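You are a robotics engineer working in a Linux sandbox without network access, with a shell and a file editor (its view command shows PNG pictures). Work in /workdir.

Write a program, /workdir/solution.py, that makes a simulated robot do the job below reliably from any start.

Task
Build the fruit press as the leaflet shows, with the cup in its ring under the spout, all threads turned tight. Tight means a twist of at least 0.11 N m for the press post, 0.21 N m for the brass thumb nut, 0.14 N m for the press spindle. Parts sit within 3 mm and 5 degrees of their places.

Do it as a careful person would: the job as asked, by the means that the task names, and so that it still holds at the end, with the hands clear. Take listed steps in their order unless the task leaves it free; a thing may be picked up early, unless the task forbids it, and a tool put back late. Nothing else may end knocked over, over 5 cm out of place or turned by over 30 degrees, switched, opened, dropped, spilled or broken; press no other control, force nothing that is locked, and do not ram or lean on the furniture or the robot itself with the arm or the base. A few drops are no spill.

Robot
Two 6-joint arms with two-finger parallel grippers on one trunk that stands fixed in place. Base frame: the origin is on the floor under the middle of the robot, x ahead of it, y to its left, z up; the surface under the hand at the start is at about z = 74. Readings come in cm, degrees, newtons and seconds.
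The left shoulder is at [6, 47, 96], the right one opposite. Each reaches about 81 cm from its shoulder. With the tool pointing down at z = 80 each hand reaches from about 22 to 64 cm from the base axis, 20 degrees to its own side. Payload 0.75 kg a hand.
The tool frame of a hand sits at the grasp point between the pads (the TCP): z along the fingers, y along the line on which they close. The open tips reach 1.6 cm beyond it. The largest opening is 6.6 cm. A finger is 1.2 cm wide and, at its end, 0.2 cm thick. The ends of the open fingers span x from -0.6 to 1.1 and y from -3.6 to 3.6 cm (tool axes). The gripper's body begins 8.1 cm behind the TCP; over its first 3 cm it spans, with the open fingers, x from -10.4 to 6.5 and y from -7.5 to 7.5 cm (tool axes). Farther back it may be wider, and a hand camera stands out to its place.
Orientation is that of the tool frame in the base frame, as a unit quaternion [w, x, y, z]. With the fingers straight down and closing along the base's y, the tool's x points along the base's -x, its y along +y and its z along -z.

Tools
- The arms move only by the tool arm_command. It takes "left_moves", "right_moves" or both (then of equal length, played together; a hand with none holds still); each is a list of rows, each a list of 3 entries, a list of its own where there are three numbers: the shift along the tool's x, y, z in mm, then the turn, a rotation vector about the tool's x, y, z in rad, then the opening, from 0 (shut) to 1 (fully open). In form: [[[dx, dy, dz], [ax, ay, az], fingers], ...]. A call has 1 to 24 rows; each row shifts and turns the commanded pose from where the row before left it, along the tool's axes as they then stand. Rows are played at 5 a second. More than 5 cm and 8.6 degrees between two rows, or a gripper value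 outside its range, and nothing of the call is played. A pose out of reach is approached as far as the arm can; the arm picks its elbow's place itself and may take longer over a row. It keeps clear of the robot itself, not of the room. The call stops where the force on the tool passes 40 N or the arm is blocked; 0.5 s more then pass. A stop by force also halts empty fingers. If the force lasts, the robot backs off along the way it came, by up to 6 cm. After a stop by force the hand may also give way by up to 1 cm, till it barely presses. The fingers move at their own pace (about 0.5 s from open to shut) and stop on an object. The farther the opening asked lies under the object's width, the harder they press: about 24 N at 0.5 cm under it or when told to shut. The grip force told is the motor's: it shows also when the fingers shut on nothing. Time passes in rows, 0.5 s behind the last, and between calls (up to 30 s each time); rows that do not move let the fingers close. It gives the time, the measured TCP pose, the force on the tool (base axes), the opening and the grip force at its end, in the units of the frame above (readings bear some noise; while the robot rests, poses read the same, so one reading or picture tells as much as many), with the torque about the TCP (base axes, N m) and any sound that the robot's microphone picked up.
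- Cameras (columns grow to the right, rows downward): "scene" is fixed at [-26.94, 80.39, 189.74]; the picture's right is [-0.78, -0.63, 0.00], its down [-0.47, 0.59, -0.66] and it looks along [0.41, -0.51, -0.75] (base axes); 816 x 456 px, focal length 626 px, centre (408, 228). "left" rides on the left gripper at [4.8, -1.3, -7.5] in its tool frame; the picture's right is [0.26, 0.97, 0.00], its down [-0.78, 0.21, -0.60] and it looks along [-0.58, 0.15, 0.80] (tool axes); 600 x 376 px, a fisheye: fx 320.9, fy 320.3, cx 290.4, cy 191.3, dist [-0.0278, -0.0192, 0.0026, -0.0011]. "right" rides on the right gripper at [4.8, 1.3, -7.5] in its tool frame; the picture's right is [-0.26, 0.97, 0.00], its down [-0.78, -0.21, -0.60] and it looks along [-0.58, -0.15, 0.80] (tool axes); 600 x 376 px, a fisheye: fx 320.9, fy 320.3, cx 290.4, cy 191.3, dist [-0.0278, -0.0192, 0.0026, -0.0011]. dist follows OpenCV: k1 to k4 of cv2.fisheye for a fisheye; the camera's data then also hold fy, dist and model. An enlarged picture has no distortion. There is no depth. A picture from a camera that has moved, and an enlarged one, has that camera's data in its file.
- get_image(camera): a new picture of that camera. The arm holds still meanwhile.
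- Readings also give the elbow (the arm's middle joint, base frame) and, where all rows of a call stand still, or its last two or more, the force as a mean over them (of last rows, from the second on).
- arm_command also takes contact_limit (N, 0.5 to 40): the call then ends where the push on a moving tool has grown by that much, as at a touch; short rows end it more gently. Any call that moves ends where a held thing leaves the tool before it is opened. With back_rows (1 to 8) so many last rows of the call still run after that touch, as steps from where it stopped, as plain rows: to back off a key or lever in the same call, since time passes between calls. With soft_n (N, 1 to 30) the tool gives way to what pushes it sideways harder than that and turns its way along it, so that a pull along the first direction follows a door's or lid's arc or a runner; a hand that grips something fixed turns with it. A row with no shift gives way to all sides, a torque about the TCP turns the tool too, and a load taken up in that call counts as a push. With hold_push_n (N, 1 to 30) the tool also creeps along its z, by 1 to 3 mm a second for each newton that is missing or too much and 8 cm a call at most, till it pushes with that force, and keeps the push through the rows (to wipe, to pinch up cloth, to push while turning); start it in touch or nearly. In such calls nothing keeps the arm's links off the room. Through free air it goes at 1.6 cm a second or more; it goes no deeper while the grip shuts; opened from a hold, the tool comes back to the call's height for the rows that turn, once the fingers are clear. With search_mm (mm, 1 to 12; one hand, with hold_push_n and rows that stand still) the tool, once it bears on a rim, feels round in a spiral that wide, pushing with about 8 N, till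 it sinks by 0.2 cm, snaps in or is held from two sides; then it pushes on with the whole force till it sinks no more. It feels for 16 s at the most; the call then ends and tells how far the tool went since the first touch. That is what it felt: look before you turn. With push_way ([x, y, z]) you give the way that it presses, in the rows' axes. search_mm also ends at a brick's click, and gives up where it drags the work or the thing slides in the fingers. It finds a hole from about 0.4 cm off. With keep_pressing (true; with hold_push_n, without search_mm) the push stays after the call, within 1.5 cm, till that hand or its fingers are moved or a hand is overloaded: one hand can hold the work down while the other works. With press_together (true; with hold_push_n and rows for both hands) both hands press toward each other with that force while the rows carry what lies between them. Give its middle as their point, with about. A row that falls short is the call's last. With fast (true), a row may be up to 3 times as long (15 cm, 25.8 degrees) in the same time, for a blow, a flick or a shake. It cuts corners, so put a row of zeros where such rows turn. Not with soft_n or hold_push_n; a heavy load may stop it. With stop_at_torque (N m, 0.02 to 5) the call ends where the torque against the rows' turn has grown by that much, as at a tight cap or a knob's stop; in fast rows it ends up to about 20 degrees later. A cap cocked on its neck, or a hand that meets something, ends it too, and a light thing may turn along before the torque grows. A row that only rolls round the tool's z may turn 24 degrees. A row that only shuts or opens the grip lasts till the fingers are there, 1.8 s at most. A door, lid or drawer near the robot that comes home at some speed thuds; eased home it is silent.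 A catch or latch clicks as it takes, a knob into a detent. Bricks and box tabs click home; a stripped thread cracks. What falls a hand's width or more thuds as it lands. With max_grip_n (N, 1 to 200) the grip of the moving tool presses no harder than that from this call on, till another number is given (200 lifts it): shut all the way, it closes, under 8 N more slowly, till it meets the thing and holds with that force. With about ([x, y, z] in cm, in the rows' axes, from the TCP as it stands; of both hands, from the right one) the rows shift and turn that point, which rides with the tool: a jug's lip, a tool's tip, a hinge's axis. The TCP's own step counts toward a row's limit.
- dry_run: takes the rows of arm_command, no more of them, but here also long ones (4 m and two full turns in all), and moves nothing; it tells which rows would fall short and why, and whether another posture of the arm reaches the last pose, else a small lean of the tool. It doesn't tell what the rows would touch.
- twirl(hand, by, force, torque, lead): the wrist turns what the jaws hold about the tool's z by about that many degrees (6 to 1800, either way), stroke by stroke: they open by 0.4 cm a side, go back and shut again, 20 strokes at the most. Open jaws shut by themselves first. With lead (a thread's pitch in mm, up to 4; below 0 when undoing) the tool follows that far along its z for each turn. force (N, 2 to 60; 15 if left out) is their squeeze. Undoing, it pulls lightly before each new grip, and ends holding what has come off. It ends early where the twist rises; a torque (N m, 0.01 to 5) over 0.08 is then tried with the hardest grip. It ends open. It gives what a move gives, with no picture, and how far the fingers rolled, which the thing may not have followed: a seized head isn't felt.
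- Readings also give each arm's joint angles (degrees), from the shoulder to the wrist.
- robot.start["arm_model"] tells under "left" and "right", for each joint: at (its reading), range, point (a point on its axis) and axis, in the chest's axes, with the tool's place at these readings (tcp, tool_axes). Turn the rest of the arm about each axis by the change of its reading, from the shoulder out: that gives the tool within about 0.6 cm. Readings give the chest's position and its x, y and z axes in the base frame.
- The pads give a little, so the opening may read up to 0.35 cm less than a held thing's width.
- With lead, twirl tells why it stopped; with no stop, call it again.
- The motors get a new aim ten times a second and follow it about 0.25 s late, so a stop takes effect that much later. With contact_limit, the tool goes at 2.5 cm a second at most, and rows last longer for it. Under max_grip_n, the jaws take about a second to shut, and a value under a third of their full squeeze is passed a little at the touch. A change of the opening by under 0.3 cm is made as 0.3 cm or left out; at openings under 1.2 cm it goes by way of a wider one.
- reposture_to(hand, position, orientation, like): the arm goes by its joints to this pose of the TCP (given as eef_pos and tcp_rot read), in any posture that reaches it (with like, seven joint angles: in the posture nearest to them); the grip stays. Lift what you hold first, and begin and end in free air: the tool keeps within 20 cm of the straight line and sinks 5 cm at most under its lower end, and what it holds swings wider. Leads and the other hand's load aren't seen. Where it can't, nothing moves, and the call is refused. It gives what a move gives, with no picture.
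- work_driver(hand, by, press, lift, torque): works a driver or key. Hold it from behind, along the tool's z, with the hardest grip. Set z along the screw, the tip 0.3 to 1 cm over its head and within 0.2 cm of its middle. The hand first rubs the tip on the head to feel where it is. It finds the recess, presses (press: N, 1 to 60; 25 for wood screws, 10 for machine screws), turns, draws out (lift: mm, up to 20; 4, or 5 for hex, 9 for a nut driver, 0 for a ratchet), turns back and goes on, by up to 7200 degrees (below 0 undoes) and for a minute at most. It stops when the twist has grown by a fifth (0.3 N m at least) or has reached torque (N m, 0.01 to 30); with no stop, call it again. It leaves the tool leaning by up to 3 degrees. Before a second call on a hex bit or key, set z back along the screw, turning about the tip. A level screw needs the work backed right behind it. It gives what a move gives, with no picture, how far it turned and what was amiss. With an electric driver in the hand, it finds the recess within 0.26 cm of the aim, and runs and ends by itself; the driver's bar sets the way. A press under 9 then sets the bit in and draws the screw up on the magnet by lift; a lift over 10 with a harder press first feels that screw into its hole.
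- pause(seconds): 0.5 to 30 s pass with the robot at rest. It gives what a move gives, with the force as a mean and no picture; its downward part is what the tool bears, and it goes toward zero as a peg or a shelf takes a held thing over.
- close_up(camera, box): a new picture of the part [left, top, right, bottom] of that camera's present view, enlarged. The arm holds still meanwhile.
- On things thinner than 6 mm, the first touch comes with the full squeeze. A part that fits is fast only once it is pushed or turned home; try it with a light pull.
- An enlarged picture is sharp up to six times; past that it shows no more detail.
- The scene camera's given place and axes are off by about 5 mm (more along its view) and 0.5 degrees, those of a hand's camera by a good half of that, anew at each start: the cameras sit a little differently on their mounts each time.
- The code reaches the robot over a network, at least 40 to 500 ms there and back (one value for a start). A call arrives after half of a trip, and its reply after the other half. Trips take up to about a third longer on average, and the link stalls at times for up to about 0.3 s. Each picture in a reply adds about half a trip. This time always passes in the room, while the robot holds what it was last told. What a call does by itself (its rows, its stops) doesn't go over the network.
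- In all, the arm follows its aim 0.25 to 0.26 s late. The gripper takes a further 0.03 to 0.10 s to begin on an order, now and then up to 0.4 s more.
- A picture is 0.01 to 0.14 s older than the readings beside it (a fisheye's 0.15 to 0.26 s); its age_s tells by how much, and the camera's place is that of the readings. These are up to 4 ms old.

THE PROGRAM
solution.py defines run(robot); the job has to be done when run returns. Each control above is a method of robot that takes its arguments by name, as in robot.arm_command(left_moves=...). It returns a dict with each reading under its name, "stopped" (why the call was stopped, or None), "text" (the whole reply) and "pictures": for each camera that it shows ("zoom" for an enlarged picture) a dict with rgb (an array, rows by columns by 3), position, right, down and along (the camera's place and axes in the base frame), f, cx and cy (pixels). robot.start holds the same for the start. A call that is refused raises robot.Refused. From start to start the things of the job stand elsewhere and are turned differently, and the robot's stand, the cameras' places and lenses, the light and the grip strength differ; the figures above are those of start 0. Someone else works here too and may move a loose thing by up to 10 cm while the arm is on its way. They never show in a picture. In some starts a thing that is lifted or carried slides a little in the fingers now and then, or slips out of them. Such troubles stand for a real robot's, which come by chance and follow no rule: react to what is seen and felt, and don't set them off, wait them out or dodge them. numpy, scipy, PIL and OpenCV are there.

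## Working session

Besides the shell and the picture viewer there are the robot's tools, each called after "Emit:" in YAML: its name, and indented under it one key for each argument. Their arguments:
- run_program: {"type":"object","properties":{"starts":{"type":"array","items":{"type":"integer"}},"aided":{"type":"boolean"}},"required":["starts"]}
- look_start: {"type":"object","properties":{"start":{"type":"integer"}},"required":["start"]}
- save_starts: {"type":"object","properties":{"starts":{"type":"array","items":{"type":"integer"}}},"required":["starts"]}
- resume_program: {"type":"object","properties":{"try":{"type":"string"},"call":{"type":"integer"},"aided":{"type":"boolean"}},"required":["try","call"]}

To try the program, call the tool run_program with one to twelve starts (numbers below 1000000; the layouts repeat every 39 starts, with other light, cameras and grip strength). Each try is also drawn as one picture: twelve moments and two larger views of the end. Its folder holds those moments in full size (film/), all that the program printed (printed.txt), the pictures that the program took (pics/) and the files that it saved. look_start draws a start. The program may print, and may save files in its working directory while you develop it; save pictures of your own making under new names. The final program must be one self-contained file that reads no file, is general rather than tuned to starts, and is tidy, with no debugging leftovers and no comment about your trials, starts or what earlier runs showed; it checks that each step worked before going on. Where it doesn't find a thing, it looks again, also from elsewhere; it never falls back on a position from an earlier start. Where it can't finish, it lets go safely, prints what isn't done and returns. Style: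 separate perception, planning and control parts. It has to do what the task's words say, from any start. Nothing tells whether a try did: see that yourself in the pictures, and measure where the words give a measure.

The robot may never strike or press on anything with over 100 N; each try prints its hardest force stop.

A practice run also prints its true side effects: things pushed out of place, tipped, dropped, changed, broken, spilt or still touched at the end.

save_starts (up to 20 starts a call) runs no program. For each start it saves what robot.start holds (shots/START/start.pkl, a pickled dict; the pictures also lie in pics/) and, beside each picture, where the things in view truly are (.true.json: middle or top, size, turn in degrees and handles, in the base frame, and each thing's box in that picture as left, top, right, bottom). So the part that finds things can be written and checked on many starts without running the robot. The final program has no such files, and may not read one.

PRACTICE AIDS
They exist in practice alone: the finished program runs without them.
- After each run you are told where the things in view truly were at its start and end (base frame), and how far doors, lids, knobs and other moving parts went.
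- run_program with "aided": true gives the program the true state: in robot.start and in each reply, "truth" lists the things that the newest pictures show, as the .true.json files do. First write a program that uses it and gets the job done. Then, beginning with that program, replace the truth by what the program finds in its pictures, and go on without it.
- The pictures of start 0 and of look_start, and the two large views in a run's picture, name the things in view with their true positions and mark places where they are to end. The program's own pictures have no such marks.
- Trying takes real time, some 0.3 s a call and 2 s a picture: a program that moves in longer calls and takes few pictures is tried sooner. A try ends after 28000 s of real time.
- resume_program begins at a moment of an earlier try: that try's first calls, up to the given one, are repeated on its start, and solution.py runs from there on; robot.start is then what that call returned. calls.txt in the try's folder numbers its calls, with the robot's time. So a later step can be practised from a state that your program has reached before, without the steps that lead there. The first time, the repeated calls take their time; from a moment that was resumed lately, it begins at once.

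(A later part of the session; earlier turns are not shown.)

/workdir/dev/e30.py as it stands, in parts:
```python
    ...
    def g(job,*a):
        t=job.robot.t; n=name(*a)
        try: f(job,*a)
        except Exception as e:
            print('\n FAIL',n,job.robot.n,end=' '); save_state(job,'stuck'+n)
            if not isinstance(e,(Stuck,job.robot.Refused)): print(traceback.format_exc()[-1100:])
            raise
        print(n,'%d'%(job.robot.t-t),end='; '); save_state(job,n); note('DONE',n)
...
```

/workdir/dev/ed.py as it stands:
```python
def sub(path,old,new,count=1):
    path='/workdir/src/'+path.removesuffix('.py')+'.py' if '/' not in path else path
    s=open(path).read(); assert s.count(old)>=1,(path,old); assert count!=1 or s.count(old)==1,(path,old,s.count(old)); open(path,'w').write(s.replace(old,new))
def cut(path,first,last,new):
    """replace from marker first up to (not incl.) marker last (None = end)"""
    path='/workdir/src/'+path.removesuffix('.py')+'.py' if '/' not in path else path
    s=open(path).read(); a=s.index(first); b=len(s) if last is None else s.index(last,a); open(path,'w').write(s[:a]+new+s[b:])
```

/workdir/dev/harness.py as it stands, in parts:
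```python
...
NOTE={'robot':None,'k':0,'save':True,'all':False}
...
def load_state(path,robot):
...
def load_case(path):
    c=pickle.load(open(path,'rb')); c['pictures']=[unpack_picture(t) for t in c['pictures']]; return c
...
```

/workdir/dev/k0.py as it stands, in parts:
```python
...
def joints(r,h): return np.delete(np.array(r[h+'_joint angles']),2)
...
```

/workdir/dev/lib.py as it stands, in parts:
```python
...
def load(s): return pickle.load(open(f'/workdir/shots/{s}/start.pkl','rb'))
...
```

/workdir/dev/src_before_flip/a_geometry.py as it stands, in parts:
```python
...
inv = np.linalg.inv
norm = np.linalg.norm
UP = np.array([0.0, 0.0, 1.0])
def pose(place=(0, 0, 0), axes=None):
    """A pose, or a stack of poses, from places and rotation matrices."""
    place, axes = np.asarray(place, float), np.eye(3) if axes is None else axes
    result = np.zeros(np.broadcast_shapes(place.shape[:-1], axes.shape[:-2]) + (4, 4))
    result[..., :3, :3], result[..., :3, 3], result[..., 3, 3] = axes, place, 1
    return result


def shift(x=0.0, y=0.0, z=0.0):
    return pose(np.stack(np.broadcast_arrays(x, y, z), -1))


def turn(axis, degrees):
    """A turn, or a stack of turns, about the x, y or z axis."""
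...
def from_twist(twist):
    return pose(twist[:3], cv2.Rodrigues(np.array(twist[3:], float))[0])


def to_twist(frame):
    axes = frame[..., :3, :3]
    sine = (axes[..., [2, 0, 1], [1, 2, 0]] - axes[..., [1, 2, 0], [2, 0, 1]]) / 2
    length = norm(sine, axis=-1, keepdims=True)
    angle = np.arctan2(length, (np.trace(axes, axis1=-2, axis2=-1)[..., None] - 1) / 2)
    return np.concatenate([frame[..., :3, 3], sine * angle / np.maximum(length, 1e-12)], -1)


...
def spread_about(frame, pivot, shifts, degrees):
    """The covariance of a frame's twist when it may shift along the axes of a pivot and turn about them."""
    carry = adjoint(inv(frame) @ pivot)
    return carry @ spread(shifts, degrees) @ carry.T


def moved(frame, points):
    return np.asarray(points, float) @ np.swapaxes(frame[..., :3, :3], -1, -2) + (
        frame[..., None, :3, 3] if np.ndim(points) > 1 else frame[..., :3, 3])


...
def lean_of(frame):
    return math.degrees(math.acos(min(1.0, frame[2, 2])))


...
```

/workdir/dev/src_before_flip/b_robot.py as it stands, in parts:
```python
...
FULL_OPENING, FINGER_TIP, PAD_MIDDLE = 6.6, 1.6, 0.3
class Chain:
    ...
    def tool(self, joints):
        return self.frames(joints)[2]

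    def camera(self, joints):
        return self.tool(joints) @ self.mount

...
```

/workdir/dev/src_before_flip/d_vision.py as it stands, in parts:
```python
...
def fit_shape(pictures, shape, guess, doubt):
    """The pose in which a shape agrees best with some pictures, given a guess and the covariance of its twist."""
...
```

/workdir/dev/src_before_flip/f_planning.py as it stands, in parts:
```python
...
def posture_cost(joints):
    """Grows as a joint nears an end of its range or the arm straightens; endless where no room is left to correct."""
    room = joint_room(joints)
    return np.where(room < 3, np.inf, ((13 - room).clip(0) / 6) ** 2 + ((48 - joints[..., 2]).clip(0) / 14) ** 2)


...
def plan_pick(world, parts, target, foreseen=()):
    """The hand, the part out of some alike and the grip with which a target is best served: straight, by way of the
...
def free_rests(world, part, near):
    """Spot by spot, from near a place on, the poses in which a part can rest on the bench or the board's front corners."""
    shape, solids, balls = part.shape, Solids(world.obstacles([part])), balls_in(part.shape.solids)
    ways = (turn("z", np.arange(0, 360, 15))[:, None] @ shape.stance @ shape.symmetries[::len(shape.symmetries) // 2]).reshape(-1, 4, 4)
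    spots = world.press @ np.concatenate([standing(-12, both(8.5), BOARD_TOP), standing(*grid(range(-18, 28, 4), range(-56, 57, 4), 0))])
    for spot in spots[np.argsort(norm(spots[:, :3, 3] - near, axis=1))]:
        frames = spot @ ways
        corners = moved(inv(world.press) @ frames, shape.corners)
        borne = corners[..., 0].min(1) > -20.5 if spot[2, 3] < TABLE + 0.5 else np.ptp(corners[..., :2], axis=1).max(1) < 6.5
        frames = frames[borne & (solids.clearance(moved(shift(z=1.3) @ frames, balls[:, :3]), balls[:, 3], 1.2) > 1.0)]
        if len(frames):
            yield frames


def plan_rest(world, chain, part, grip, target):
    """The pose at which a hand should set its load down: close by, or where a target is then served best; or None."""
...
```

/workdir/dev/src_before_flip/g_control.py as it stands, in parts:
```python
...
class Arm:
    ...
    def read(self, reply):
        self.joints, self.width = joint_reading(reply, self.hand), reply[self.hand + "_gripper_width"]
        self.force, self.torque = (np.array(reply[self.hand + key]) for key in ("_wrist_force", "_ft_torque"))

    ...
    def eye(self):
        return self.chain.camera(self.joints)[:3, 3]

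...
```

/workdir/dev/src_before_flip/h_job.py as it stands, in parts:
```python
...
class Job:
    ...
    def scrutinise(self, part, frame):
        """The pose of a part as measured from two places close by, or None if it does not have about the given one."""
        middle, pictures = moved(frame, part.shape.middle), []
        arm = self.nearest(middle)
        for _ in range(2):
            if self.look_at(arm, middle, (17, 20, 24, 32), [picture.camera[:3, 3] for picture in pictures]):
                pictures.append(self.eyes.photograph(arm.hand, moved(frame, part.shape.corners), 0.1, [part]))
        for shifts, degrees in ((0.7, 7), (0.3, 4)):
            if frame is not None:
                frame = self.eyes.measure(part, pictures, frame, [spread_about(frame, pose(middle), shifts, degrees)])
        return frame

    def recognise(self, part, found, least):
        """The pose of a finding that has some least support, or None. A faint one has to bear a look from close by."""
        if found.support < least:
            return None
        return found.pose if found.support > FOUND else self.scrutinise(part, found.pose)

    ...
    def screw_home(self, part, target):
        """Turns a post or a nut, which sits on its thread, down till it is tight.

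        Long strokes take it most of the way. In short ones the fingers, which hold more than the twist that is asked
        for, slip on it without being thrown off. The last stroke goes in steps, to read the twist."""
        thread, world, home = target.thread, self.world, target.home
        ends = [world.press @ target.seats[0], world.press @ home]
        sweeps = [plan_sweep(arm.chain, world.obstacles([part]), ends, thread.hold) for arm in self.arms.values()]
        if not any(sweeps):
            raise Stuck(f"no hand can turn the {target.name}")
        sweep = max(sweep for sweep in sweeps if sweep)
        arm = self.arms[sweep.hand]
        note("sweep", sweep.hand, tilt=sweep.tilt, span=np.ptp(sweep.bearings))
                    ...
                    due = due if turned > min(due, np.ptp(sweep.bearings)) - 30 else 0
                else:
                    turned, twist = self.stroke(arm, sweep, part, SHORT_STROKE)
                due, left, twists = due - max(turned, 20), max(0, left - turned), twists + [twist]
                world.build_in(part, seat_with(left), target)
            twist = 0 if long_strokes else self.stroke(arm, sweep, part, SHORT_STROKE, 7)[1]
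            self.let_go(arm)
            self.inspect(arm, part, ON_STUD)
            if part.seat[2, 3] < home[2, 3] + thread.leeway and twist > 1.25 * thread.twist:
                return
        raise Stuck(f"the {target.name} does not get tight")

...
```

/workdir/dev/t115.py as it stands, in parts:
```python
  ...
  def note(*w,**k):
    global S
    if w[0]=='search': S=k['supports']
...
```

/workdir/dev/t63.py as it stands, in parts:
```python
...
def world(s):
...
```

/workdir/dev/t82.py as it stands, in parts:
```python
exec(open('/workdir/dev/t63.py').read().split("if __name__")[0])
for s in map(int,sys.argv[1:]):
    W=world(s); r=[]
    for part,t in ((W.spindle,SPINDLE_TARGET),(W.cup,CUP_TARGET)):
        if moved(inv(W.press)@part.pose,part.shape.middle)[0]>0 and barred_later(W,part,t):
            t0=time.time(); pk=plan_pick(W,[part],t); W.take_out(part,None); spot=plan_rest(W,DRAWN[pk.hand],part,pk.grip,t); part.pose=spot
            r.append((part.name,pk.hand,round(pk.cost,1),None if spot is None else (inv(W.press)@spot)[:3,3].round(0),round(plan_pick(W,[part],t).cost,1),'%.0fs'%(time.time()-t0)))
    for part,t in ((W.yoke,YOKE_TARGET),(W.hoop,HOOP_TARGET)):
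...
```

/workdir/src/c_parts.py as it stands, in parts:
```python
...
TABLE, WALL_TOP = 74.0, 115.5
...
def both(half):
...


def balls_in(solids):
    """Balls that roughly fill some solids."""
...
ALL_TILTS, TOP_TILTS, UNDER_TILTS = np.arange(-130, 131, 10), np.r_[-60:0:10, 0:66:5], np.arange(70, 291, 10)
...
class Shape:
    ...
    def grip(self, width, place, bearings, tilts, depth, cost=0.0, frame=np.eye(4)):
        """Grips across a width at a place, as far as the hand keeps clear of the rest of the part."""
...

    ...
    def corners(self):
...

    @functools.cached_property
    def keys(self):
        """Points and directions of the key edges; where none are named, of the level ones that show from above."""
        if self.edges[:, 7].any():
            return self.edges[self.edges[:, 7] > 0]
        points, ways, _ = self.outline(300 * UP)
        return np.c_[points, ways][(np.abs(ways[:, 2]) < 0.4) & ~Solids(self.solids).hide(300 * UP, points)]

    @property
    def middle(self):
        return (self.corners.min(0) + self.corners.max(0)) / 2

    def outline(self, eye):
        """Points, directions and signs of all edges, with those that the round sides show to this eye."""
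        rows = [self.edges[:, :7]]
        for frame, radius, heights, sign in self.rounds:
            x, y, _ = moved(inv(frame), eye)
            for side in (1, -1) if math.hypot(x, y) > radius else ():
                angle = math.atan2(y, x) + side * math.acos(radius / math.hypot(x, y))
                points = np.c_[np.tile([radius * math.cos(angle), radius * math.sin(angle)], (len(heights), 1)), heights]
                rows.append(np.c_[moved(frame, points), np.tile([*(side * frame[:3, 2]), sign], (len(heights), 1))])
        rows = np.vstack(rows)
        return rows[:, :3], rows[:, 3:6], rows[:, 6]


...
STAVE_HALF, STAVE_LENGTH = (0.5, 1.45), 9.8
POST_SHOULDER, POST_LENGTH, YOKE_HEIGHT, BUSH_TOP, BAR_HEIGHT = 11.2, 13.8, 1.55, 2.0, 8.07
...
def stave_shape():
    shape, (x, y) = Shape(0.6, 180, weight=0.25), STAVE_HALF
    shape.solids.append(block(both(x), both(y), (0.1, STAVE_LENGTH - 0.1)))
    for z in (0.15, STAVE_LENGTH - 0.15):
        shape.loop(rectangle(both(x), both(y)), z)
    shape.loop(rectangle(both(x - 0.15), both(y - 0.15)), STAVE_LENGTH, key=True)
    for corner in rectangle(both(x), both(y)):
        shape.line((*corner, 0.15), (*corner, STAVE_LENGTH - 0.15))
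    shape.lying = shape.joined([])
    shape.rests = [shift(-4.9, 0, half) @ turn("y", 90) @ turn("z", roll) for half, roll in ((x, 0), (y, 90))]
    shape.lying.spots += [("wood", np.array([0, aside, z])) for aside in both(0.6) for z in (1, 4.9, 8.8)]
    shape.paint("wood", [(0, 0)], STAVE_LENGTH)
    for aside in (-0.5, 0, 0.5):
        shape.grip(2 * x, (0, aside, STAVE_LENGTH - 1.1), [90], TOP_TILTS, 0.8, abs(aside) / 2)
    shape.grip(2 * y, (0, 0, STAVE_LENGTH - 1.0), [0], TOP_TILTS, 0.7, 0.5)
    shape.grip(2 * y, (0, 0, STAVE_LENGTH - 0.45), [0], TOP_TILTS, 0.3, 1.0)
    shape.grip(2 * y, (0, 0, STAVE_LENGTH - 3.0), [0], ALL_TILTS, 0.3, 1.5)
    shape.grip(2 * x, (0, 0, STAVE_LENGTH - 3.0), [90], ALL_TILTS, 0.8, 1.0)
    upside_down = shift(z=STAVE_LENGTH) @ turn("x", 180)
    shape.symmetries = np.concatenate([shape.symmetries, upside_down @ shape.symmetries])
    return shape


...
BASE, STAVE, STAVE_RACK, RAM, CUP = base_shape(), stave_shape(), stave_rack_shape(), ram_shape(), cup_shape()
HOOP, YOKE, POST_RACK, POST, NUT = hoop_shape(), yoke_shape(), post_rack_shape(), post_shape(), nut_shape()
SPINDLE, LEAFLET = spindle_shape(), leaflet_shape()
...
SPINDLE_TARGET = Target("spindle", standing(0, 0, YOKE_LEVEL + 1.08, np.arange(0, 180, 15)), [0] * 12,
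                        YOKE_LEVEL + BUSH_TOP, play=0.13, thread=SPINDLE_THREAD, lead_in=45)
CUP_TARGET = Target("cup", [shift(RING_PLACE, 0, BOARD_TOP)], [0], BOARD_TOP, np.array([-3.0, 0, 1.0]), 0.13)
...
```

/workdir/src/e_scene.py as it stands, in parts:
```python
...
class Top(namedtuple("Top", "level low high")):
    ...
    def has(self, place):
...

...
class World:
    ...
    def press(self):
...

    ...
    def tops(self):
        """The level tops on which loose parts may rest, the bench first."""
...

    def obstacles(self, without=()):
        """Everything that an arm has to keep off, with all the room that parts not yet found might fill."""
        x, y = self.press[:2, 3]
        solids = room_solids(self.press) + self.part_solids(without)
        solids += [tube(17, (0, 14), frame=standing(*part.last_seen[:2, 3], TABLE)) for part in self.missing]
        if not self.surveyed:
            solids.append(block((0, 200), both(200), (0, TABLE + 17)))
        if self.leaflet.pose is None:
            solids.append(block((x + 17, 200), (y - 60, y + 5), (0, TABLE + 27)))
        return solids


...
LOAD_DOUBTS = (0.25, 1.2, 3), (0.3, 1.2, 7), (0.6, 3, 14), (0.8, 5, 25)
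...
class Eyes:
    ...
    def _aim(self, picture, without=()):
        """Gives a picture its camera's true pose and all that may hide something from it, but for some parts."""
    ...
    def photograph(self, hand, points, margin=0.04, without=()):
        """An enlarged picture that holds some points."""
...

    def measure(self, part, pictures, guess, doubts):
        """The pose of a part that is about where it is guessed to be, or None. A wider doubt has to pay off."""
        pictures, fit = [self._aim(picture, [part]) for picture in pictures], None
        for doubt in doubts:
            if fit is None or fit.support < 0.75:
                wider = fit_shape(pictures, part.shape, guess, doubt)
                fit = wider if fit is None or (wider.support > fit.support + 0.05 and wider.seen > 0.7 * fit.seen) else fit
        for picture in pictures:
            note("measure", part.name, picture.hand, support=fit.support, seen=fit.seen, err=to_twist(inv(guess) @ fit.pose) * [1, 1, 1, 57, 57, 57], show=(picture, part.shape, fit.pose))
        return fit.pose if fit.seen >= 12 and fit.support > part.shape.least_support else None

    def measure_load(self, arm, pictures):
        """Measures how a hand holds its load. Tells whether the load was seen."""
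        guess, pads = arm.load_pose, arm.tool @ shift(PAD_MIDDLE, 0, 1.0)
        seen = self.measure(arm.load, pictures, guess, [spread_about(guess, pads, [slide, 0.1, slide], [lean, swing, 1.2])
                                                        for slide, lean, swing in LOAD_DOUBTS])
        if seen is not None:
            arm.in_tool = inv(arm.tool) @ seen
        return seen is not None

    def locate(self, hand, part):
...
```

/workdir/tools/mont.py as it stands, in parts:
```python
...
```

View /tmp/m.png

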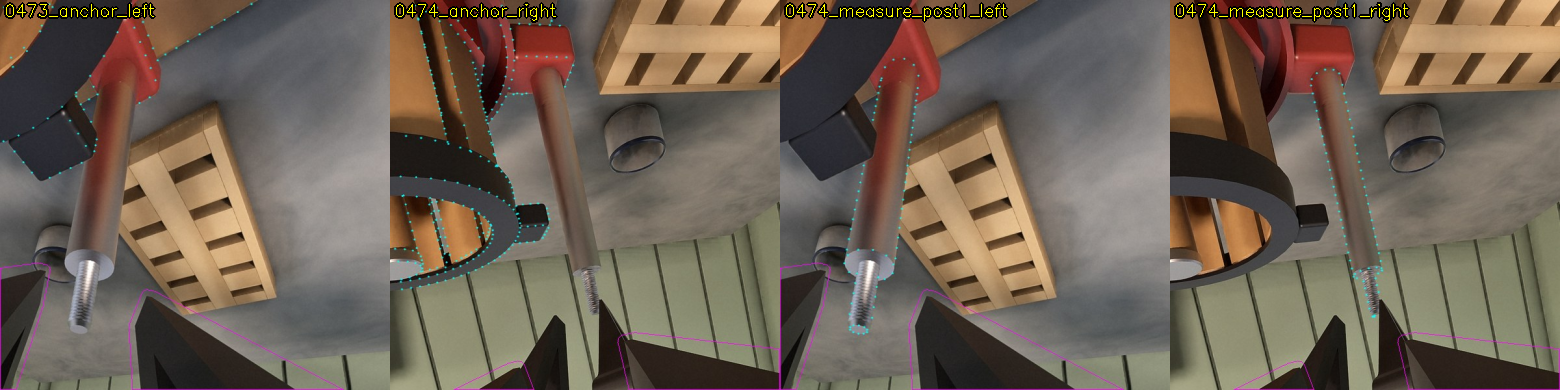

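```bash
cd /workdir && export OMP_NUM_THREADS=1 OPENBLAS_NUM_THREADS=1; cp -r src dev/src_run045; cat > /tmp/ed1.py <<'EOF'
exec(open('/workdir/dev/ed.py').read())
sub('c_parts','''    shape.grip(2 * y, (0, 0, STAVE_LENGTH - 0.45), [0], TOP_TILTS, 0.3, 1.0)''','''    shape.grip(2 * y, (0, 0, STAVE_LENGTH - 0.45), [0], np.arange(-35, 36, 5), 0.3, 1.0)''')
sub('c_parts','''    def outline(self, eye):''','''    @property
    def slides(self):
        """For a slender part, shifts along its length that leave most of its edges on the same lines."""
        sizes = np.ptp(self.corners, axis=0)
        slender = sizes > 3 * np.median(sizes)
        return [pose(along * slender) for along in both(3.0)] if slender.any() else []

    def outline(self, eye):''')
sub('e_scene','''    def measure(self, part, pictures, guess, doubts):
        """The pose of a part that is about where it is guessed to be, or None. A wider doubt has to pay off."""
        pictures, fit = [self._aim(picture, [part]) for picture in pictures], None
        for doubt in doubts:
            if fit is None or fit.support < 0.75:
                wider = fit_shape(pictures, part.shape, guess, doubt)
                fit = wider if fit is None or (wider.support > fit.support + 0.05 and wider.seen > 0.7 * fit.seen) else fit
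''','''    def measure(self, part, pictures, guess, doubts, slides=()):
        """The pose of a part that is about where it is guessed to be, or None.

        A wider doubt has to pay off, and so has each of some slides from the guess."""
        pictures, fit = [self._aim(picture, [part]) for picture in pictures], None
        for start, doubt, gain in [(guess, doubt, 0.05) for doubt in doubts] + [(guess @ slide, doubts[-1], 0.08) for slide in slides]:
            if fit is None or fit.support < 0.75:
                wider = fit_shape(pictures, part.shape, start, doubt)
                fit = wider if fit is None or (wider.support > fit.support + gain and wider.seen > 0.7 * fit.seen) else fit
''')
sub('e_scene','''        seen = self.measure(arm.load, pictures, guess, [spread_about(guess, pads, [slide, 0.1, slide], [lean, swing, 1.2])
                                                        for slide, lean, swing in LOAD_DOUBTS])
''','''        doubts = [spread_about(guess, pads, [slide, 0.1, slide], [lean, swing, 1.2]) for slide, lean, swing in LOAD_DOUBTS]
        seen = self.measure(arm.load, pictures, guess, doubts)
        if seen is None:
            seen = self.measure(arm.load, pictures, guess, doubts[-1:], arm.load.shape.slides)
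''')
EOF
python /tmp/ed1.py; cat > dev/t127.py <<'EOF'
exec(open('/workdir/dev/lib.py').read())
NOTE['save']=False
print([(n,len(s.slides)) for n,s in dict(STAVE=STAVE,POST=POST,YOKE=YOKE,RAM=RAM,SPINDLE=SPINDLE,HOOP=HOOP,NUT=NUT,CUP=CUP).items()])
SH=dict(stave=STAVE,post=POST,yoke=YOKE,ram=RAM,spindle=SPINDLE,hoop=HOOP,nut=NUT,cup=CUP)
def shrunk(p,target,scale):
    k=min(1,scale/(p.focal/norm(p.camera[:3,3]-target)))
    q=object.__new__(Picture); q.__dict__.update(p.__dict__); q.rgb=cv2.resize(p.rgb,None,fx=k,fy=k,interpolation=cv2.INTER_AREA); k=q.rgb.shape[0]/p.rgb.shape[0]
    q.covered=cv2.resize(p.covered,q.rgb.shape[1::-1],interpolation=cv2.INTER_NEAREST); q.focal=p.focal*k; q.centre=(p.centre+.5)*k-.5; q.size=np.array(q.rgb.shape[1::-1])
    q.light=cv2.GaussianBlur((q.rgb/np.float32(128))**np.float32(2.2),(0,0),0.8); return q
if __name__=='__main__':
  for f in sorted(glob.glob('runs/045_start204/cases/*placed_nut*'))+sorted(glob.glob('runs/045_start226/cases/*placed_nut*'))[:1]+sorted(glob.glob('runs/045_start225/cases/*placed_spin*'))[:3]+['runs/045_start209/cases/0154_placed_stave2.pkl']:
    c=load_case(f); sh=[s for n,s in SH.items() if n in f.split('/')[-1]][0]; g=c['guess']; mid=moved(g,sh.middle); r=[]
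    for sc in (999,40,30,24):
        pics=[shrunk(p,mid,sc) for p in c['pictures']]
        fit=fit_shape(pics,sh,g,spread_about(g,pose(mid),.7,7)); r.append('%d: %.2f z%.2f l%.0f'%(sc,fit.support,fit.pose[2,3],lean_of(fit.pose)))
    print(f[5:],[int(p.focal/norm(p.camera[:3,3]-mid)) for p in c['pictures']],*r)
  for f in ('0154_placed_stave2','0164_held_stave2','0167_held_stave2','0171_held_stave2','0175_held_stave2'):
    c=load_case('runs/045_start209/cases/%s.pkl'%f); g=c['guess']; pics=c['pictures'] if 'held' in f else [shrunk(p,moved(g,STAVE.middle),30) for p in c['pictures']]
    d=c['args'][0][-1] if 'held' in f else spread_about(g,pose(moved(g,STAVE.middle)),.7,7)
    for s in [np.eye(4)]+STAVE.slides:
        fit=fit_shape(pics,STAVE,g@s,d); print(f,s[:3,3],'%.2f'%fit.support,fit.seen,to_twist(inv(g)@fit.pose)*[1,1,1,57,57,57])
EOF
python dev/t127.py
```

```text
[('STAVE', 2), ('POST', 2), ('YOKE', 2), ('RAM', 0), ('SPINDLE', 0), ('HOOP', 0), ('NUT', 0), ('CUP', 0)]
045_start204/cases/0679_placed_nut1.pkl [68, 50] 999: 0.38 z76.86 l5 40: 0.42 z77.37 l4 30: 0.55 z77.38 l1 24: 0.60 z77.44 l3
045_start204/cases/0687_placed_nut1.pkl [68, 50] 999: 0.43 z76.58 l4 40: 0.45 z76.60 l6 30: 0.48 z77.08 l1 24: 0.51 z77.18 l6
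045_start204/cases/0695_placed_nut1.pkl [68, 50] 999: 0.42 z76.56 l5 40: 0.43 z77.00 l14 30: 0.44 z76.87 l4 24: 0.46 z77.15 l3
045_start204/cases/0703_placed_nut1.pkl [68, 50] 999: 0.44 z76.52 l1 40: 0.51 z76.82 l5 30: 0.50 z76.94 l3 24: 0.47 z76.98 l7
045_start204/cases/0711_placed_nut1.pkl [69, 51] 999: 0.49 z77.11 l6 40: 0.50 z77.13 l6 30: 0.54 z77.06 l1 24: 0.53 z77.33 l3
045_start226/cases/0738_placed_nut1.pkl [68, 42] 999: 0.79 z76.62 l9 40: 0.86 z76.56 l8 30: 0.82 z76.56 l5 24: 0.92 z76.51 l5
045_start225/cases/0081_placed_spindle.pkl [36, 31] 999: 0.51 z74.29 l85 40: 0.51 z74.29 l85 30: 0.52 z74.25 l85 24: 0.54 z74.32 l85
045_start225/cases/0910_placed_spindle.pkl [36, 30] 999: 0.49 z74.34 l85 40: 0.49 z74.34 l85 30: 0.51 z74.35 l85 24: 0.56 z74.19 l85
045_start225/cases/0914_placed_spindle.pkl [36, 31] 999: 0.49 z74.44 l85 40: 0.49 z74.44 l85 30: 0.50 z74.48 l85 24: 0.53 z74.40 l85
045_start209/cases/0154_placed_stave2.pkl [28, 27] 999: 0.52 z76.19 l101 40: 0.52 z76.19 l101 30: 0.52 z76.19 l101 24: 0.56 z76.48 l101
0154_placed_stave2 [0. 0. 0.] 0.52 63 [ 0.25  0.13 -0.01  0.06  0.51  7.99]
0154_placed_stave2 [-0. -0. -3.] 0.69 86 [-0.08  0.   -4.02  0.02  0.72  0.3 ]
0154_placed_stave2 [0. 0. 3.] 0.40 36 [ 0.29  0.12  2.7  -0.73  1.5   6.83]
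0164_held_stave2 [0. 0. 0.] 0.41 135 [-0.08  0.24 -1.31  1.84  0.12  0.7 ]
0164_held_stave2 [-0. -0. -3.] 0.32 123 [-0.12  0.35 -4.26  1.89  0.4   1.  ]
0164_held_stave2 [0. 0. 3.] 0.35 130 [-0.09  0.    2.26  0.34  0.34  0.53]
0167_held_stave2 [0. 0. 0.] 0.42 116 [-0.04  0.1  -1.15  0.91 -0.24  0.93]
0167_held_stave2 [-0. -0. -3.] 0.31 133 [ 1.68  0.26 -2.61  1.27 -7.01  0.98]
0167_held_stave2 [0. 0. 3.] 0.46 93 [-0.05 -0.01  3.3  -0.01 -0.11  0.47]
0171_held_stave2 [0. 0. 0.] 0.34 119 [-0.08  0.05 -1.14  0.58 -0.11  0.52]
0171_held_stave2 [-0. -0. -3.] 0.27 111 [ 0.36  0.25 -5.15  1.7  -2.39  1.05]
0171_held_stave2 [0. 0. 3.] 0.73 65 [-0.11 -0.02  4.23 -0.01  0.11  0.37]
0175_held_stave2 [0. 0. 0.] 0.46 130 [-0.12  0.21 -1.22  1.48  0.25  0.44]
0175_held_stave2 [-0. -0. -3.] 0.39 131 [-0.24  0.21 -2.01  1.31  0.7   2.58]
0175_held_stave2 [0. 0. 3.] 0.56 107 [-0.1   0.01  3.69 -0.06  0.17  0.44]
```

```bash
cd /workdir && export OMP_NUM_THREADS=1 OPENBLAS_NUM_THREADS=1; cat > dev/t128.py <<'EOF'
exec(open('/workdir/dev/t127.py').read().split("if __name__")[0])
out=[]; ims=[]
files=[f for d in sorted(glob.glob('runs/04[345]*')) for f in sorted(glob.glob(d+'/cases/*placed_*'))]
k=int(sys.argv[1]); seen=set()
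for f in files[k::2]:
    c=pickle.load(open(f,'rb'))
    if len(c['args'][0])!=1 or len({p[0]['hand'] for p in c['pictures']})!=1: continue
    c=load_case(f); name=[n for n in SH if n in f.split('/')[-1]][0]; sh=SH[name]; g=c['guess']; pics=c['pictures']
    def fitted(start,a,b,shown=pics): return fit_shape(shown,sh,start,spread_about(start,pose(moved(start,sh.middle)),a,b))
    fits=[fitted(g@s,.7,7) for s in (np.eye(4),*sh.slides)]; j=int(np.argmax([x.support*x.seen**.25 for x in fits]))
    fit=fitted(fits[j].pose,.3,4); si=[fitted(fit.pose,.1,.5,[p]) for p in pics]
    sup=sum(x.support*x.seen for x in si)/max(1,sum(x.seen for x in si))
    out.append((name,round(sup,2),round(fit.support,2),j,round(lean_of(fit.pose)),f[5:].replace('cases/','').replace('_placed','')[:-4],fit.pose))
pickle.dump(out,open('/tmp/o%d.pkl'%k,'wb'))
EOF
(python dev/t128.py 0 >/dev/null & python dev/t128.py 1 > /dev/null; wait); python - <<'EOF'
import pickle,itertools
o=sorted(pickle.load(open('/tmp/o0.pkl','rb'))+pickle.load(open('/tmp/o1.pkl','rb')),key=lambda r:r[:2])
for n,g in itertools.groupby(o,key=lambda r:r[0]):
    print(n,' '.join('%.2f/%.2f%s'%(r[1],r[2],'*'*(r[3]>0)) for r in g))
EOF
```

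```text
cup 0.04/0.04 0.31/0.29 0.31/0.28 0.34/0.29 0.36/0.34 0.39/0.33 0.39/0.38 0.39/0.39 0.40/0.36 0.41/0.35 0.41/0.41 0.43/0.42 0.44/0.41 0.44/0.43 0.45/0.37 0.46/0.44 0.46/0.43 0.46/0.41 0.46/0.42 0.47/0.47 0.47/0.44 0.48/0.47 0.49/0.46 0.50/0.49 0.53/0.31 0.53/0.54 0.53/0.51 0.53/0.46 0.58/0.48 0.59/0.53 0.59/0.52 0.59/0.53 0.59/0.47 0.62/0.57 0.63/0.57 0.66/0.62 0.67/0.49 0.67/0.67 0.67/0.62 0.72/0.61 0.74/0.52 0.74/0.50 0.75/0.52 0.77/0.63 0.78/0.64 0.86/0.62 0.87/0.66 0.88/0.62 0.88/0.63
hoop 0.41/0.39 0.49/0.48 0.51/0.44 0.52/0.49 0.54/0.49 0.54/0.52 0.54/0.49 0.58/0.54 0.64/0.60 0.69/0.63 0.71/0.60 0.72/0.70 0.76/0.69 0.77/0.69 0.78/0.74 0.78/0.73 0.78/0.73 0.80/0.66 0.81/0.79 0.82/0.79 0.82/0.71
nut 0.50/0.48 0.51/0.42 0.68/0.47 0.68/0.47 0.68/0.55 0.72/0.44 0.86/0.83
post 0.81/0.81
spindle 0.41/0.40 0.46/0.43 0.46/0.44 0.50/0.45 0.51/0.50 0.51/0.50 0.51/0.49 0.51/0.45 0.51/0.48 0.52/0.47 0.52/0.51 0.53/0.52 0.53/0.52 0.53/0.51 0.54/0.50 0.54/0.50 0.54/0.53 0.55/0.46 0.55/0.50 0.55/0.51 0.56/0.51 0.57/0.53 0.57/0.47 0.57/0.44 0.59/0.57 0.60/0.55 0.61/0.58 0.61/0.59 0.62/0.57
stave 0.45/0.36 0.47/0.50 0.70/0.67 0.84/0.63* 0.98/0.83
yoke 0.21/0.22* 0.23/0.20 0.25/0.22 0.26/0.24 0.26/0.25 0.26/0.25 0.27/0.27* 0.27/0.26* 0.28/0.28 0.28/0.27 0.28/0.29 0.29/0.28 0.29/0.29 0.31/0.30* 0.31/0.29 0.31/0.31 0.34/0.31* 0.48/0.48* 0.55/0.53* 0.57/0.58* 0.71/0.69* 0.75/0.70 0.79/0.69 0.79/0.55 0.80/0.77 0.81/0.75* 0.81/0.71 0.82/0.75 0.83/0.81 0.83/0.70 0.85/0.83 0.85/0.78 0.85/0.85 0.86/0.72 0.86/0.83 0.86/0.83 0.87/0.77 0.87/0.82 0.88/0.82 0.88/0.62 0.89/0.65 0.92/0.84 0.92/0.92 0.92/0.87 0.92/0.71 0.93/0.88 0.93/0.90 0.93/0.90 0.94/0.81 0.95/0.90
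```

```bash
cd /workdir && export OMP_NUM_THREADS=1 OPENBLAS_NUM_THREADS=1; cp dev/src_run045/e_scene.py src/e_scene.py; cat > /tmp/ed2.py <<'EOF'
exec(open('/workdir/dev/ed.py').read())
sub('c_parts','''    @property
    def slides(self):
        """For a slender part, shifts along its length that leave most of its edges on the same lines."""
        sizes = np.ptp(self.corners, axis=0)
        slender = sizes > 3 * np.median(sizes)
        return [pose(along * slender) for along in both(3.0)] if slender.any() else []
''','''    @property
    def slides(self):
        """No shift and, for a slender part, shifts along its length, which leave most of its edges on the same lines."""
        sizes = np.ptp(self.corners, axis=0)
        slender = sizes > 3 * np.median(sizes)
        return [pose(along * slender) for along in ((0, -3.0, 3.0) if slender.any() else (0,))]
''')
sub('e_scene','''    def obstacles(self, without=()):''','''    def grounded(self, shape, frame, eye):
        """A measured pose, moved along the line of sight onto a top that it seems to be just over or under."""
        balls = balls_in(shape.solids)
        lows = moved(frame, balls[:, :3]) - np.outer(balls[:, 3], UP)
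        low, sight = lows[lows[:, 2].argmin()], eye - moved(frame, shape.middle)
        rises = [top.level - low[2] for top in self.tops() if top.has(low) and abs(top.level - low[2]) < 0.6]
        return pose(sight / sight[2] * min(rises, key=abs, default=max(0, TABLE - low[2]))) @ frame

    def obstacles(self, without=()):''')
sub('e_scene','''    def measure_load(self, arm, pictures):
        """Measures how a hand holds its load. Tells whether the load was seen."""
        guess, pads = arm.load_pose, arm.tool @ shift(PAD_MIDDLE, 0, 1.0)
        seen = self.measure(arm.load, pictures, guess, [spread_about(guess, pads, [slide, 0.1, slide], [lean, swing, 1.2])
                                                        for slide, lean, swing in LOAD_DOUBTS])
        if seen is not None:
            arm.in_tool = inv(arm.tool) @ seen
        return seen is not None
''','''    def measure_loose(self, part, pictures, guess):
        """The pose of a loose part that lies roughly as guessed, or None.

        The pictures' cameras disagree a little, so each picture judges the result by itself."""
        shape, pictures = part.shape, [self._aim(picture, [part]) for picture in pictures]

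        def fitted(shown, start, shifts, degrees):
            return fit_shape(shown, shape, start, spread_about(start, pose(moved(start, shape.middle)), shifts, degrees))

        rough = max((fitted(pictures, guess @ slide, 0.7, 7) for slide in shape.slides), key=lambda fit: fit.support * fit.seen ** 0.25)
        frame = fitted(pictures, rough.pose, 0.3, 4).pose
        supports, counts = np.array([fitted([picture], frame, 0.1, 0.5)[2:] for picture in pictures]).T
        note("loose", part.name, supports=supports, counts=counts, err=to_twist(inv(guess) @ frame) * [1, 1, 1, 57, 57, 57], lean=lean_of(frame), show=(pictures[-1], shape, frame))
        if counts.sum() < 12 or np.average(supports, weights=counts) < shape.least_support:
            return None
        return self.world.grounded(shape, frame, pictures[0].camera[:3, 3])

    def measure_load(self, arm, pictures):
        """Measures how a hand holds its load. Tells whether the load was seen."""
        pads = arm.tool @ shift(PAD_MIDDLE, 0, 1.0)
        for guess in arm.load_pose @ arm.load.shape.slides:
            seen = self.measure(arm.load, pictures, guess, [spread_about(guess, pads, [slide, 0.1, slide], [lean, swing, 1.2])
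                                                            for slide, lean, swing in LOAD_DOUBTS])
            if seen is not None:
                arm.in_tool = inv(arm.tool) @ seen
                return True
        return False
''')
cut('h_job','''                pictures.append(self.eyes.photograph(arm.hand, moved(frame, part.shape.corners), 0.1, [part]))''','''    def recognise(self''','''                pictures.append(self.eyes.photograph(arm.hand, moved(frame, part.shape.corners), 0.25, [part]))
        return self.eyes.measure_loose(part, pictures, frame) if pictures else None

''')
sub('h_job','''        for, slip on it without being thrown off. The last stroke goes in steps, to read the twist."""''','''        for, slip on it without being thrown off. The last stroke goes in steps, to read the twist. The more often a
        part has been turned, the less it counts that it still seems a little high."""''')
sub('h_job','''home[2, 3] + thread.leeway and twist''','''home[2, 3] + thread.leeway + 0.06 * attempt and twist''')
sub('f_planning','''        borne = corners[..., 0].min(1) > -20.5 if''','''        borne = corners[..., 0].min(1) > 0.5 * corners[..., 2].max() - 21 if''')
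sub('f_planning','''    """Spot by spot, from near a place on, the poses in which a part can rest on the bench or the board's front corners."""''','''    """Spot by spot, from near a place on, the poses in which a part can rest on the board's front corners or on the
    bench, where a tall one keeps away from the edge."""''')
EOF
python /tmp/ed2.py; cat > dev/t129.py <<'EOF'
exec(open('/workdir/dev/lib.py').read())
NOTE['save']=False
true=pickle.load(open('dev/spindles.pkl','rb'))[30]; rng=np.random.default_rng(int(sys.argv[1]))
jobs=[load_state(glob.glob(f)[0],None) for f in ('runs/045_start225/state/77_*','runs/040_start30/state/*survey*','runs/038_start69/state/*survey*')]
base=list(SPINDLE.grips); B=shift(z=BAR_HEIGHT)@turn('y',90)
sets={'now':base}
SPINDLE.grips=list(base); SPINDLE.grip(1.0,(0,0,3.5),np.arange(7.5,180,15),np.arange(-125,126,10),0.3,3.5,B); sets['extra']=SPINDLE.grips
print({k:len(v) for k,v in sets.items()})
for job in jobs:
    W=job.world; p=W.spindle; P0=p.pose
    for i in range(4):
        mid=moved(P0,SPINDLE.middle); P=pose(mid)@from_twist(rng.normal(0,[.12,.12,0,.01,.02,.015]))@pose(-mid)@P0
        p.pose=W.grounded(SPINDLE,P,mid+[-7,2,16]); r=[]
        for k,v in sets.items():
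            SPINDLE.grips=v; a=plan_pick(W,[p],SPINDLE_TARGET); r.append('%s %.1f'%(k,a.cost))
        print(p.pose[:3,3].round(2),p.pose[2,:3].round(2),*r,flush=True)
EOF
python dev/t129.py 0
```

```text
{'now': 869, 'extra': 1150}
[67.63  6.8  74.6 ] [0.17 0.98 0.1 ] now inf extra inf
[67.75  6.92 74.66] [0.17 0.98 0.08] now 20.6 extra 20.6
[67.3   6.77 74.62] [0.17 0.98 0.09] now inf extra inf
[67.64  6.95 74.59] [0.17 0.98 0.11] now 28.5 extra 28.5
[67.85  6.99 75.02] [0.18 0.98 0.04] now 14.4 extra 12.3
[67.66  6.95 74.89] [0.19 0.98 0.06] now 13.8 extra 13.8
[67.79  6.98 74.86] [0.16 0.99 0.06] now inf extra inf
[68.03  7.09 74.92] [0.22 0.97 0.05] now inf extra 28.0
[67.95  7.35 74.6 ] [0.18 0.98 0.09] now 12.9 extra 12.9
[67.49  7.24 74.59] [0.16 0.98 0.11] now 25.5 extra 25.5
[67.61  7.05 74.59] [0.19 0.98 0.1 ] now 18.4 extra 18.4
[67.92  7.35 74.65] [0.19 0.98 0.09] now 13.0 extra 13.0
```

```bash
cd /workdir && export OMP_NUM_THREADS=1 OPENBLAS_NUM_THREADS=1; cat > /tmp/ed3.py <<'EOF'
exec(open('/workdir/dev/ed.py').read())
sub('f_planning','''    return np.where(room < 3, np.inf, ((13 - room).clip(0) / 6) ** 2 + ((48 - joints[..., 2]).clip(0) / 14) ** 2)''','''    cost = ((13 - room).clip(0) / 6) ** 2 + ((48 - joints[..., 2]).clip(0) / 14) ** 2
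    return np.where(room < 1, np.inf, cost + np.where(room < 3, 3 * (4.5 - room), 0))''')
EOF
python /tmp/ed3.py; sed -i "s/r.append('%s %.1f'%(k,a.cost))/T=p.pose@a.variant@a.grip.tool; r.append('%s %.1f %s %s'%(k,a.cost,W.calibration.chains['left'].joints_for(T).round(0),moved(a.grip.tool,(.3,0,1.15)).round(1)))/" dev/t129.py; python dev/t129.py 0
```

```text
{'now': 869, 'extra': 1150}
[67.63  6.8  74.6 ] [0.17 0.98 0.1 ] now 29.9 [24. 68. 34. 24. 60. 14.] [3.  0.  8.1] extra 29.9 [24. 68. 34. 24. 60. 14.] [3.  0.  8.1]
[67.75  6.92 74.66] [0.17 0.98 0.08] now 20.6 [19. 65. 46. 46. 53. -1.] [3.  0.  8.1] extra 20.6 [19. 65. 46. 46. 53. -1.] [3.  0.  8.1]
[67.3   6.77 74.62] [0.17 0.98 0.09] now 23.8 [19. 69. 39. 44. 60.  9.] [3.  0.  8.1] extra 23.8 [19. 69. 39. 44. 60.  9.] [3.  0.  8.1]
[67.64  6.95 74.59] [0.17 0.98 0.11] now 19.2 [16. 67. 49. 65. 54. -7.] [3.  0.  8.1] extra 19.2 [16. 67. 49. 65. 54. -7.] [3.  0.  8.1]
[67.85  6.99 75.02] [0.18 0.98 0.04] now 14.4 [18. 67. 45. 51. 54. 16.] [3.  0.  8.1] extra 12.3 [17. 66. 50. 61. 53.  0.] [3.5 0.1 8.2]
[67.66  6.95 74.89] [0.19 0.98 0.06] now 13.8 [19. 67. 43. 47. 56. -2.] [3.  0.  8.1] extra 13.8 [19. 67. 43. 47. 56. -2.] [3.  0.  8.1]
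[67.79  6.98 74.86] [0.16 0.99 0.06] now 22.5 [19. 69. 39. 46. 58.  7.] [3.  0.  8.1] extra 22.5 [19. 69. 39. 46. 58.  7.] [3.  0.  8.1]
[68.03  7.09 74.92] [0.22 0.97 0.05] now 20.0 [19. 68. 41. 46. 57.  2.] [3.  0.  8.1] extra 20.0 [19. 68. 41. 46. 57.  2.] [3.  0.  8.1]
[67.95  7.35 74.6 ] [0.18 0.98 0.09] now 12.9 [19. 65. 46. 45. 52.  1.] [3.  0.  8.1] extra 12.9 [19. 65. 46. 45. 52.  1.] [3.  0.  8.1]
[67.49  7.24 74.59] [0.16 0.98 0.11] now 17.9 [19. 67. 41. 43. 58.  9.] [3.  0.  8.1] extra 17.9 [19. 67. 41. 43. 58.  9.] [3.  0.  8.1]
[67.61  7.05 74.59] [0.19 0.98 0.1 ] now 18.4 [20. 65. 46. 44. 53.  1.] [3.  0.  8.1] extra 18.4 [20. 65. 46. 44. 53.  1.] [3.  0.  8.1]
[67.92  7.35 74.65] [0.19 0.98 0.09] now 13.0 [19. 65. 46. 45. 52.  0.] [3.  0.  8.1] extra 13.0 [19. 65. 46. 45. 52.  0.] [3.  0.  8.1]
```

```bash
cd /workdir && export OMP_NUM_THREADS=1 OPENBLAS_NUM_THREADS=1; sed -n '/^def cup_shape/,/^def hoop_shape/p' src/c_parts.py; for d in runs/04[1-5]*; do t=$(grep -h trouble $d/notes.txt | sed 's/^\[[0-9]*\] trouble //' | sort | uniq -c | tr '\n' ';' | sed 's/  */ /g' | cut -c1-260); [ -n "$t" ] && echo "${d#runs/}: $t"; done | grep -v "^042.*nut does not get tight" 
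```

```text
def cup_shape():
    shape = Shape(0.4, 0, weight=0.4)
    shape.side(2.72, (0.3, 3.06), 2.52)
    shape.circle(2.59, 0.14)
    shape.rod(2.8, (3.06, 3.4), 2.52, key=True)
    shape.solids.append(tube(2.59, (0, 0.3)))
    shape.paint("plain", polygon(1.5, 6), 3.4)
    shape.overturns = [shift(z=3.4) @ turn("y", 180), shift(-1.7, 0, 2.78) @ turn("y", 88)]
    shape.grip(5.45, (0, 0, 1.1), [0], UNDER_TILTS, 0.6, RESCUE)
    shape.grip(5.45, (0, 0, 2.5), [0], TOP_TILTS, 0.6)
    shape.grip(5.45, (0, 0, 2.75), [0], np.arange(40, 61, 3), 0.45, 0.7)
    shape.leans = leaning(2.6, 2.6)
    return shape


def hoop_shape():
041_start12:  3 no hand can grip the spindle ; 1 the spindle has to be found again: it is not seen in its place ; 1 the spindle has to be found again: it no longer lies where it did ; 1 the yoke has to be found again: it is no longer where it was ;
041_start2:  1 the hoop has left the fingers ;
041_start21:  1 the ram has to be found again: it is no longer where it was ; 3 the yoke has to be found again: it is no longer where it was ;
041_start23:  1 the nut 1 has left the fingers ; 1 the post 2 has left the fingers ; 1 the ram has to be found again: it is no longer where it was ;
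041_start4:  1 the ram has to be found again: it is no longer where it was ;
041_start7:  2 no free way for the left arm ; 1 the cup has to be found again: the fingers missed it ;
042_start127:  1 the spindle does not go in ;
042_start152:  1 the way is out of the left arm's reach ;
043_start156:  1 the yoke has left the fingers ; 1 the yoke has to be found again: it is no longer where it was ; 3 the yoke is not found ;
043_start161:  2 the spindle is not found ;
043_start173:  1 the cup has to be found again: the fingers missed it ;
043_start180:  1 the ram has left the fingers ;
043_start182:  1 the cup has left the fingers ;
043_start192:  1 the post 1 has left the fingers ;
044_start127:  1 no hand can grip the hoop ; 1 the cup has to be found again: it is no longer where it was ; 1 the cup has to be found again: it no longer lies where it did ; 1 the way is out of the right arm's reach ; 2 the yoke has to be found again: it is no longer where
044_start156:  1 no free way for the left arm ; 2 the cup has to be found again: it no longer lies where it did ; 2 the yoke has to be found again: it is no longer where it was ;
044_start161:  3 the cup has to be found again: it no longer lies where it did ; 1 the hoop has left the fingers ; 3 the yoke is not found ; 3 there is no place to set the hoop down ;
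044_start162:  1 the cup has left the fingers ; 1 the cup has to be found again: it is no longer where it was ; 2 the cup has to be found again: it no longer lies where it did ; 1 the hoop has to be found again: it is no longer where it was ; 1 the hoop has to be found agai
044_start166:  1 no hand can grip the hoop ; 2 the cup has to be found again: it is no longer where it was ; 3 the yoke is not found ; 3 there is no place to set the cup down ;
044_start168:  1 the cup has to be found again: it is no longer where it was ; 3 the yoke is not found ;
044_start173:  1 the cup has left the fingers ; 2 the yoke has to be found again: it is no longer where it was ; 1 the yoke has to be found again: it no longer lies where it did ; 4 there is no place to set the hoop down ;
044_start175:  1 the hoop has to be found again: the fingers missed it ; 3 the yoke has to be found again: it is no longer where it was ; 3 there is no place to set the hoop down ;
044_start178:  2 no hand can grip the hoop ; 1 the cup has to be found again: it is no longer where it was ; 3 the cup has to be found again: it no longer lies where it did ; 3 the yoke has to be found again: it is no longer where it was ;
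044_start180:  4 no hand can grip the cup ; 4 no hand can grip the yoke ; 3 there is no place to set the hoop down ;
044_start182:  2 no hand can grip the hoop ; 1 the cup has to be found again: it is no longer where it was ; 2 the cup has to be found again: it no longer lies where it did ; 1 the yoke has left the fingers ;
044_start192:  2 no hand can grip the yoke ; 3 the cup has to be found again: it no longer lies where it did ;
045_start200:  1 the yoke has left the fingers ;
045_start204:  1 the nut 1 has left the fingers ; 4 the nut 1 has to be found again: it no longer lies where it did ;
045_start206:  5 the left post does not get tight ;
045_start209:  1 no hand can grip the stave 2 ; 2 the stave 2 has left the fingers ; 1 the stave 2 has to be found again: it is no longer where it was ; 1 the stave 2 has to be found again: it no longer lies where it did ;
045_start225:  5 no hand can grip the spindle ;
045_start226:  1 the hoop has left the fingers ; 1 the hoop has to be found again: it is no longer where it was ; 1 the nut 1 has left the fingers ; 1 the nut 1 has to be found again: it is no longer where it was ;
045_start229:  1 the ram has to be found again: it is no longer where it was ;
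045_start230:  1 the right arm was stopped on its way ;
045_start233:  1 the yoke has left the fingers ;
```

```bash
cd /workdir && export OMP_NUM_THREADS=1 OPENBLAS_NUM_THREADS=1; grep -h trouble runs/042_start141/notes.txt | head; ls runs/042_start141/state | tail -7; cat > dev/t130.py <<'EOF'
exec(open('/workdir/dev/lib.py').read())
NOTE['save']=False
def up(job):
    for p in job.world.parts: p.__dict__.setdefault('fallen',False); p.__dict__.setdefault('taken_at',None)
    return job
f=sorted(glob.glob('runs/042_start141/state/*stuck*'))
for g in f:
    job=up(load_state(g,None)); W=job.world
    if W.cup.pose is None: continue
    print(g[-22:],W.press[:2,3].round(0),W.cup.pose[:3,3].round(1),plan_pick(W,[W.cup],CUP_TARGET)[:2])
for s in (175,173,161,180):
    f=sorted(glob.glob('runs/044_start%d/state/*stuck*'%s))
    for g in f:
        job=up(load_state(g,None)); W=job.world; arm=job.holder
        if arm:
            t0=time.time(); print(g[5:],arm.hand,arm.load.name,'tool z in part',arm.grip.tool[:3,2].round(2),arm.grip.tool[:3,3].round(1),'lean now',round(lean_of(arm.load_pose)),'rest',plan_rest(W,arm.chain,arm.load,arm.grip,None) is not None,'%.0fs'%(time.time()-t0)); break
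EOF
python dev/t130.py
```

```text
[1033] trouble the right nut does not get tight 
[1133] trouble the right nut does not get tight 
[1251] trouble the right nut does not get tight 
[1516] trouble the cup has to be found again: it is no longer where it was 
[1523] trouble no hand can grip the cup 
[1523] trouble no hand can grip the cup 
[1523] trouble no hand can grip the cup 
[1523] trouble no hand can grip the cup 
341_ram.pkl
459_leftpost.pkl
625_rightpost.pkl
671_yoke.pkl
71_survey.pkl
839_leftnut.pkl
95_s54.pkl
1033_stuckrightnut.pkl [56. 11.] [76.8 34.5 74. ] (np.float64(2.2535762069762075), 'left')
1133_stuckrightnut.pkl [56. 11.] [76.8 34.5 74. ] (np.float64(2.2556465765658573), 'left')
1251_stuckrightnut.pkl [56. 11.] [76.8 34.5 74. ] (np.float64(2.2564773178994715), 'left')
tate/1523_stuckcup.pkl [56. 11.] [81.8 35.6 74.1] (np.float64(inf), 'left')
044_start175/state/394_stuckhoop170.pkl right hoop tool z in part [ 0.03 -0.71  0.7 ] [0.1 7.7 1.5] lean now 174 rest False 0s
044_start173/state/178_stuckhoop170.pkl right hoop tool z in part [-0.05 -0.82  0.58] [-0.4  9.   1.7] lean now 135 rest False 0s
044_start161/state/243_stuckhoop170.pkl right hoop tool z in part [-0.   -0.84  0.54] [ 0.2 11.2  1.1] lean now 172 rest False 0s
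```

```bash
cd /workdir && export OMP_NUM_THREADS=1 OPENBLAS_NUM_THREADS=1; (python dev/t63.py 11 14 19 22 30 13 > /tmp/a.txt 2>&1 &  python dev/t63.py 31 38 18 27 32 37 > /tmp/b.txt 2>&1; wait; cat /tmp/a.txt /tmp/b.txt | cut -c1-260); python dev/t82.py 30 38 22 2>&1 | cut -c1-300
```

```text
11 [56.  5.] 12s/5 s-18:l6>H=6 s-54:l3>H=1 yoke:r5>H=3 left nut:r9>R[-18.  -4.]l0=0 spindle:r4 crank:l45
14 [56.  5.] 15s/8 s-18:l6>H=6 s-54:l4>H=1 yoke:r5>H=3 left nut:r9>R[-18.  -4.]l0=0 spindle:r5>H=1 crank:l45
19 [51. -5.] 16s/6 s-18:l3>H=0 s-54:l3>H=0 s-90:l3>H=0 crank:r30
22 [56. -5.] 19s/5 s18:l9>R[-14.  16.]l9>R[-14.  16.]l9>R[-14.  16.]l9>R[-14.  16.]l9>R[-14.  16.]l9>R[-14.  16.]LOOP s-18:l3>H=1 s-54:l3>H=0 s-90:l3>H=0 s162:l4>H=1 s126:l4>H=1 crank:r45
30 [51. 16.] 16s/6 hoop:r3>H=0 yoke:r5>H=3 left nut:l4 spindle:NOGRIP crank:l15
13 [46.  5.] 16s/9 spindle:l7 crank:l25
31 [56.  8.] 18s/9 hoop:r4>H=0 yoke:r5>H=3 left nut:r9>R[-18.  -8.]l0=0 spindle:r5>H=3 crank:l40
38 [56. 15.] 17s/10 hoop:r3>H=0 yoke:l4 spindle:r5>H=1 crank:l30 cup:l7
18 [46.  5.] 13s/6 crank:l25
27 [42. -0.] 15s/7 crank:r25
32 [41. -3.] 17s/8 crank:r20
37 [46. 10.] 14s/6 yoke:r4 crank:l15
30 [('spindle', 'left', np.float64(17.5), array([-9., 21.,  1.]), np.float64(2.3), '40s'), ('yoke', array([-18., -28.]), '2s'), ('hoop', array([ 10., -28.]), '6s')]
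38 [('cup', 'left', np.float64(4.1), array([-12.,  -8.,   1.]), np.float64(0.0), '1s'), ('yoke', array([-18.,  40.]), '2s'), ('hoop', array([  6., -32.]), '5s')]
22 [('yoke', array([-18., -28.]), '0s'), ('hoop', array([  6., -24.]), '0s')]
```

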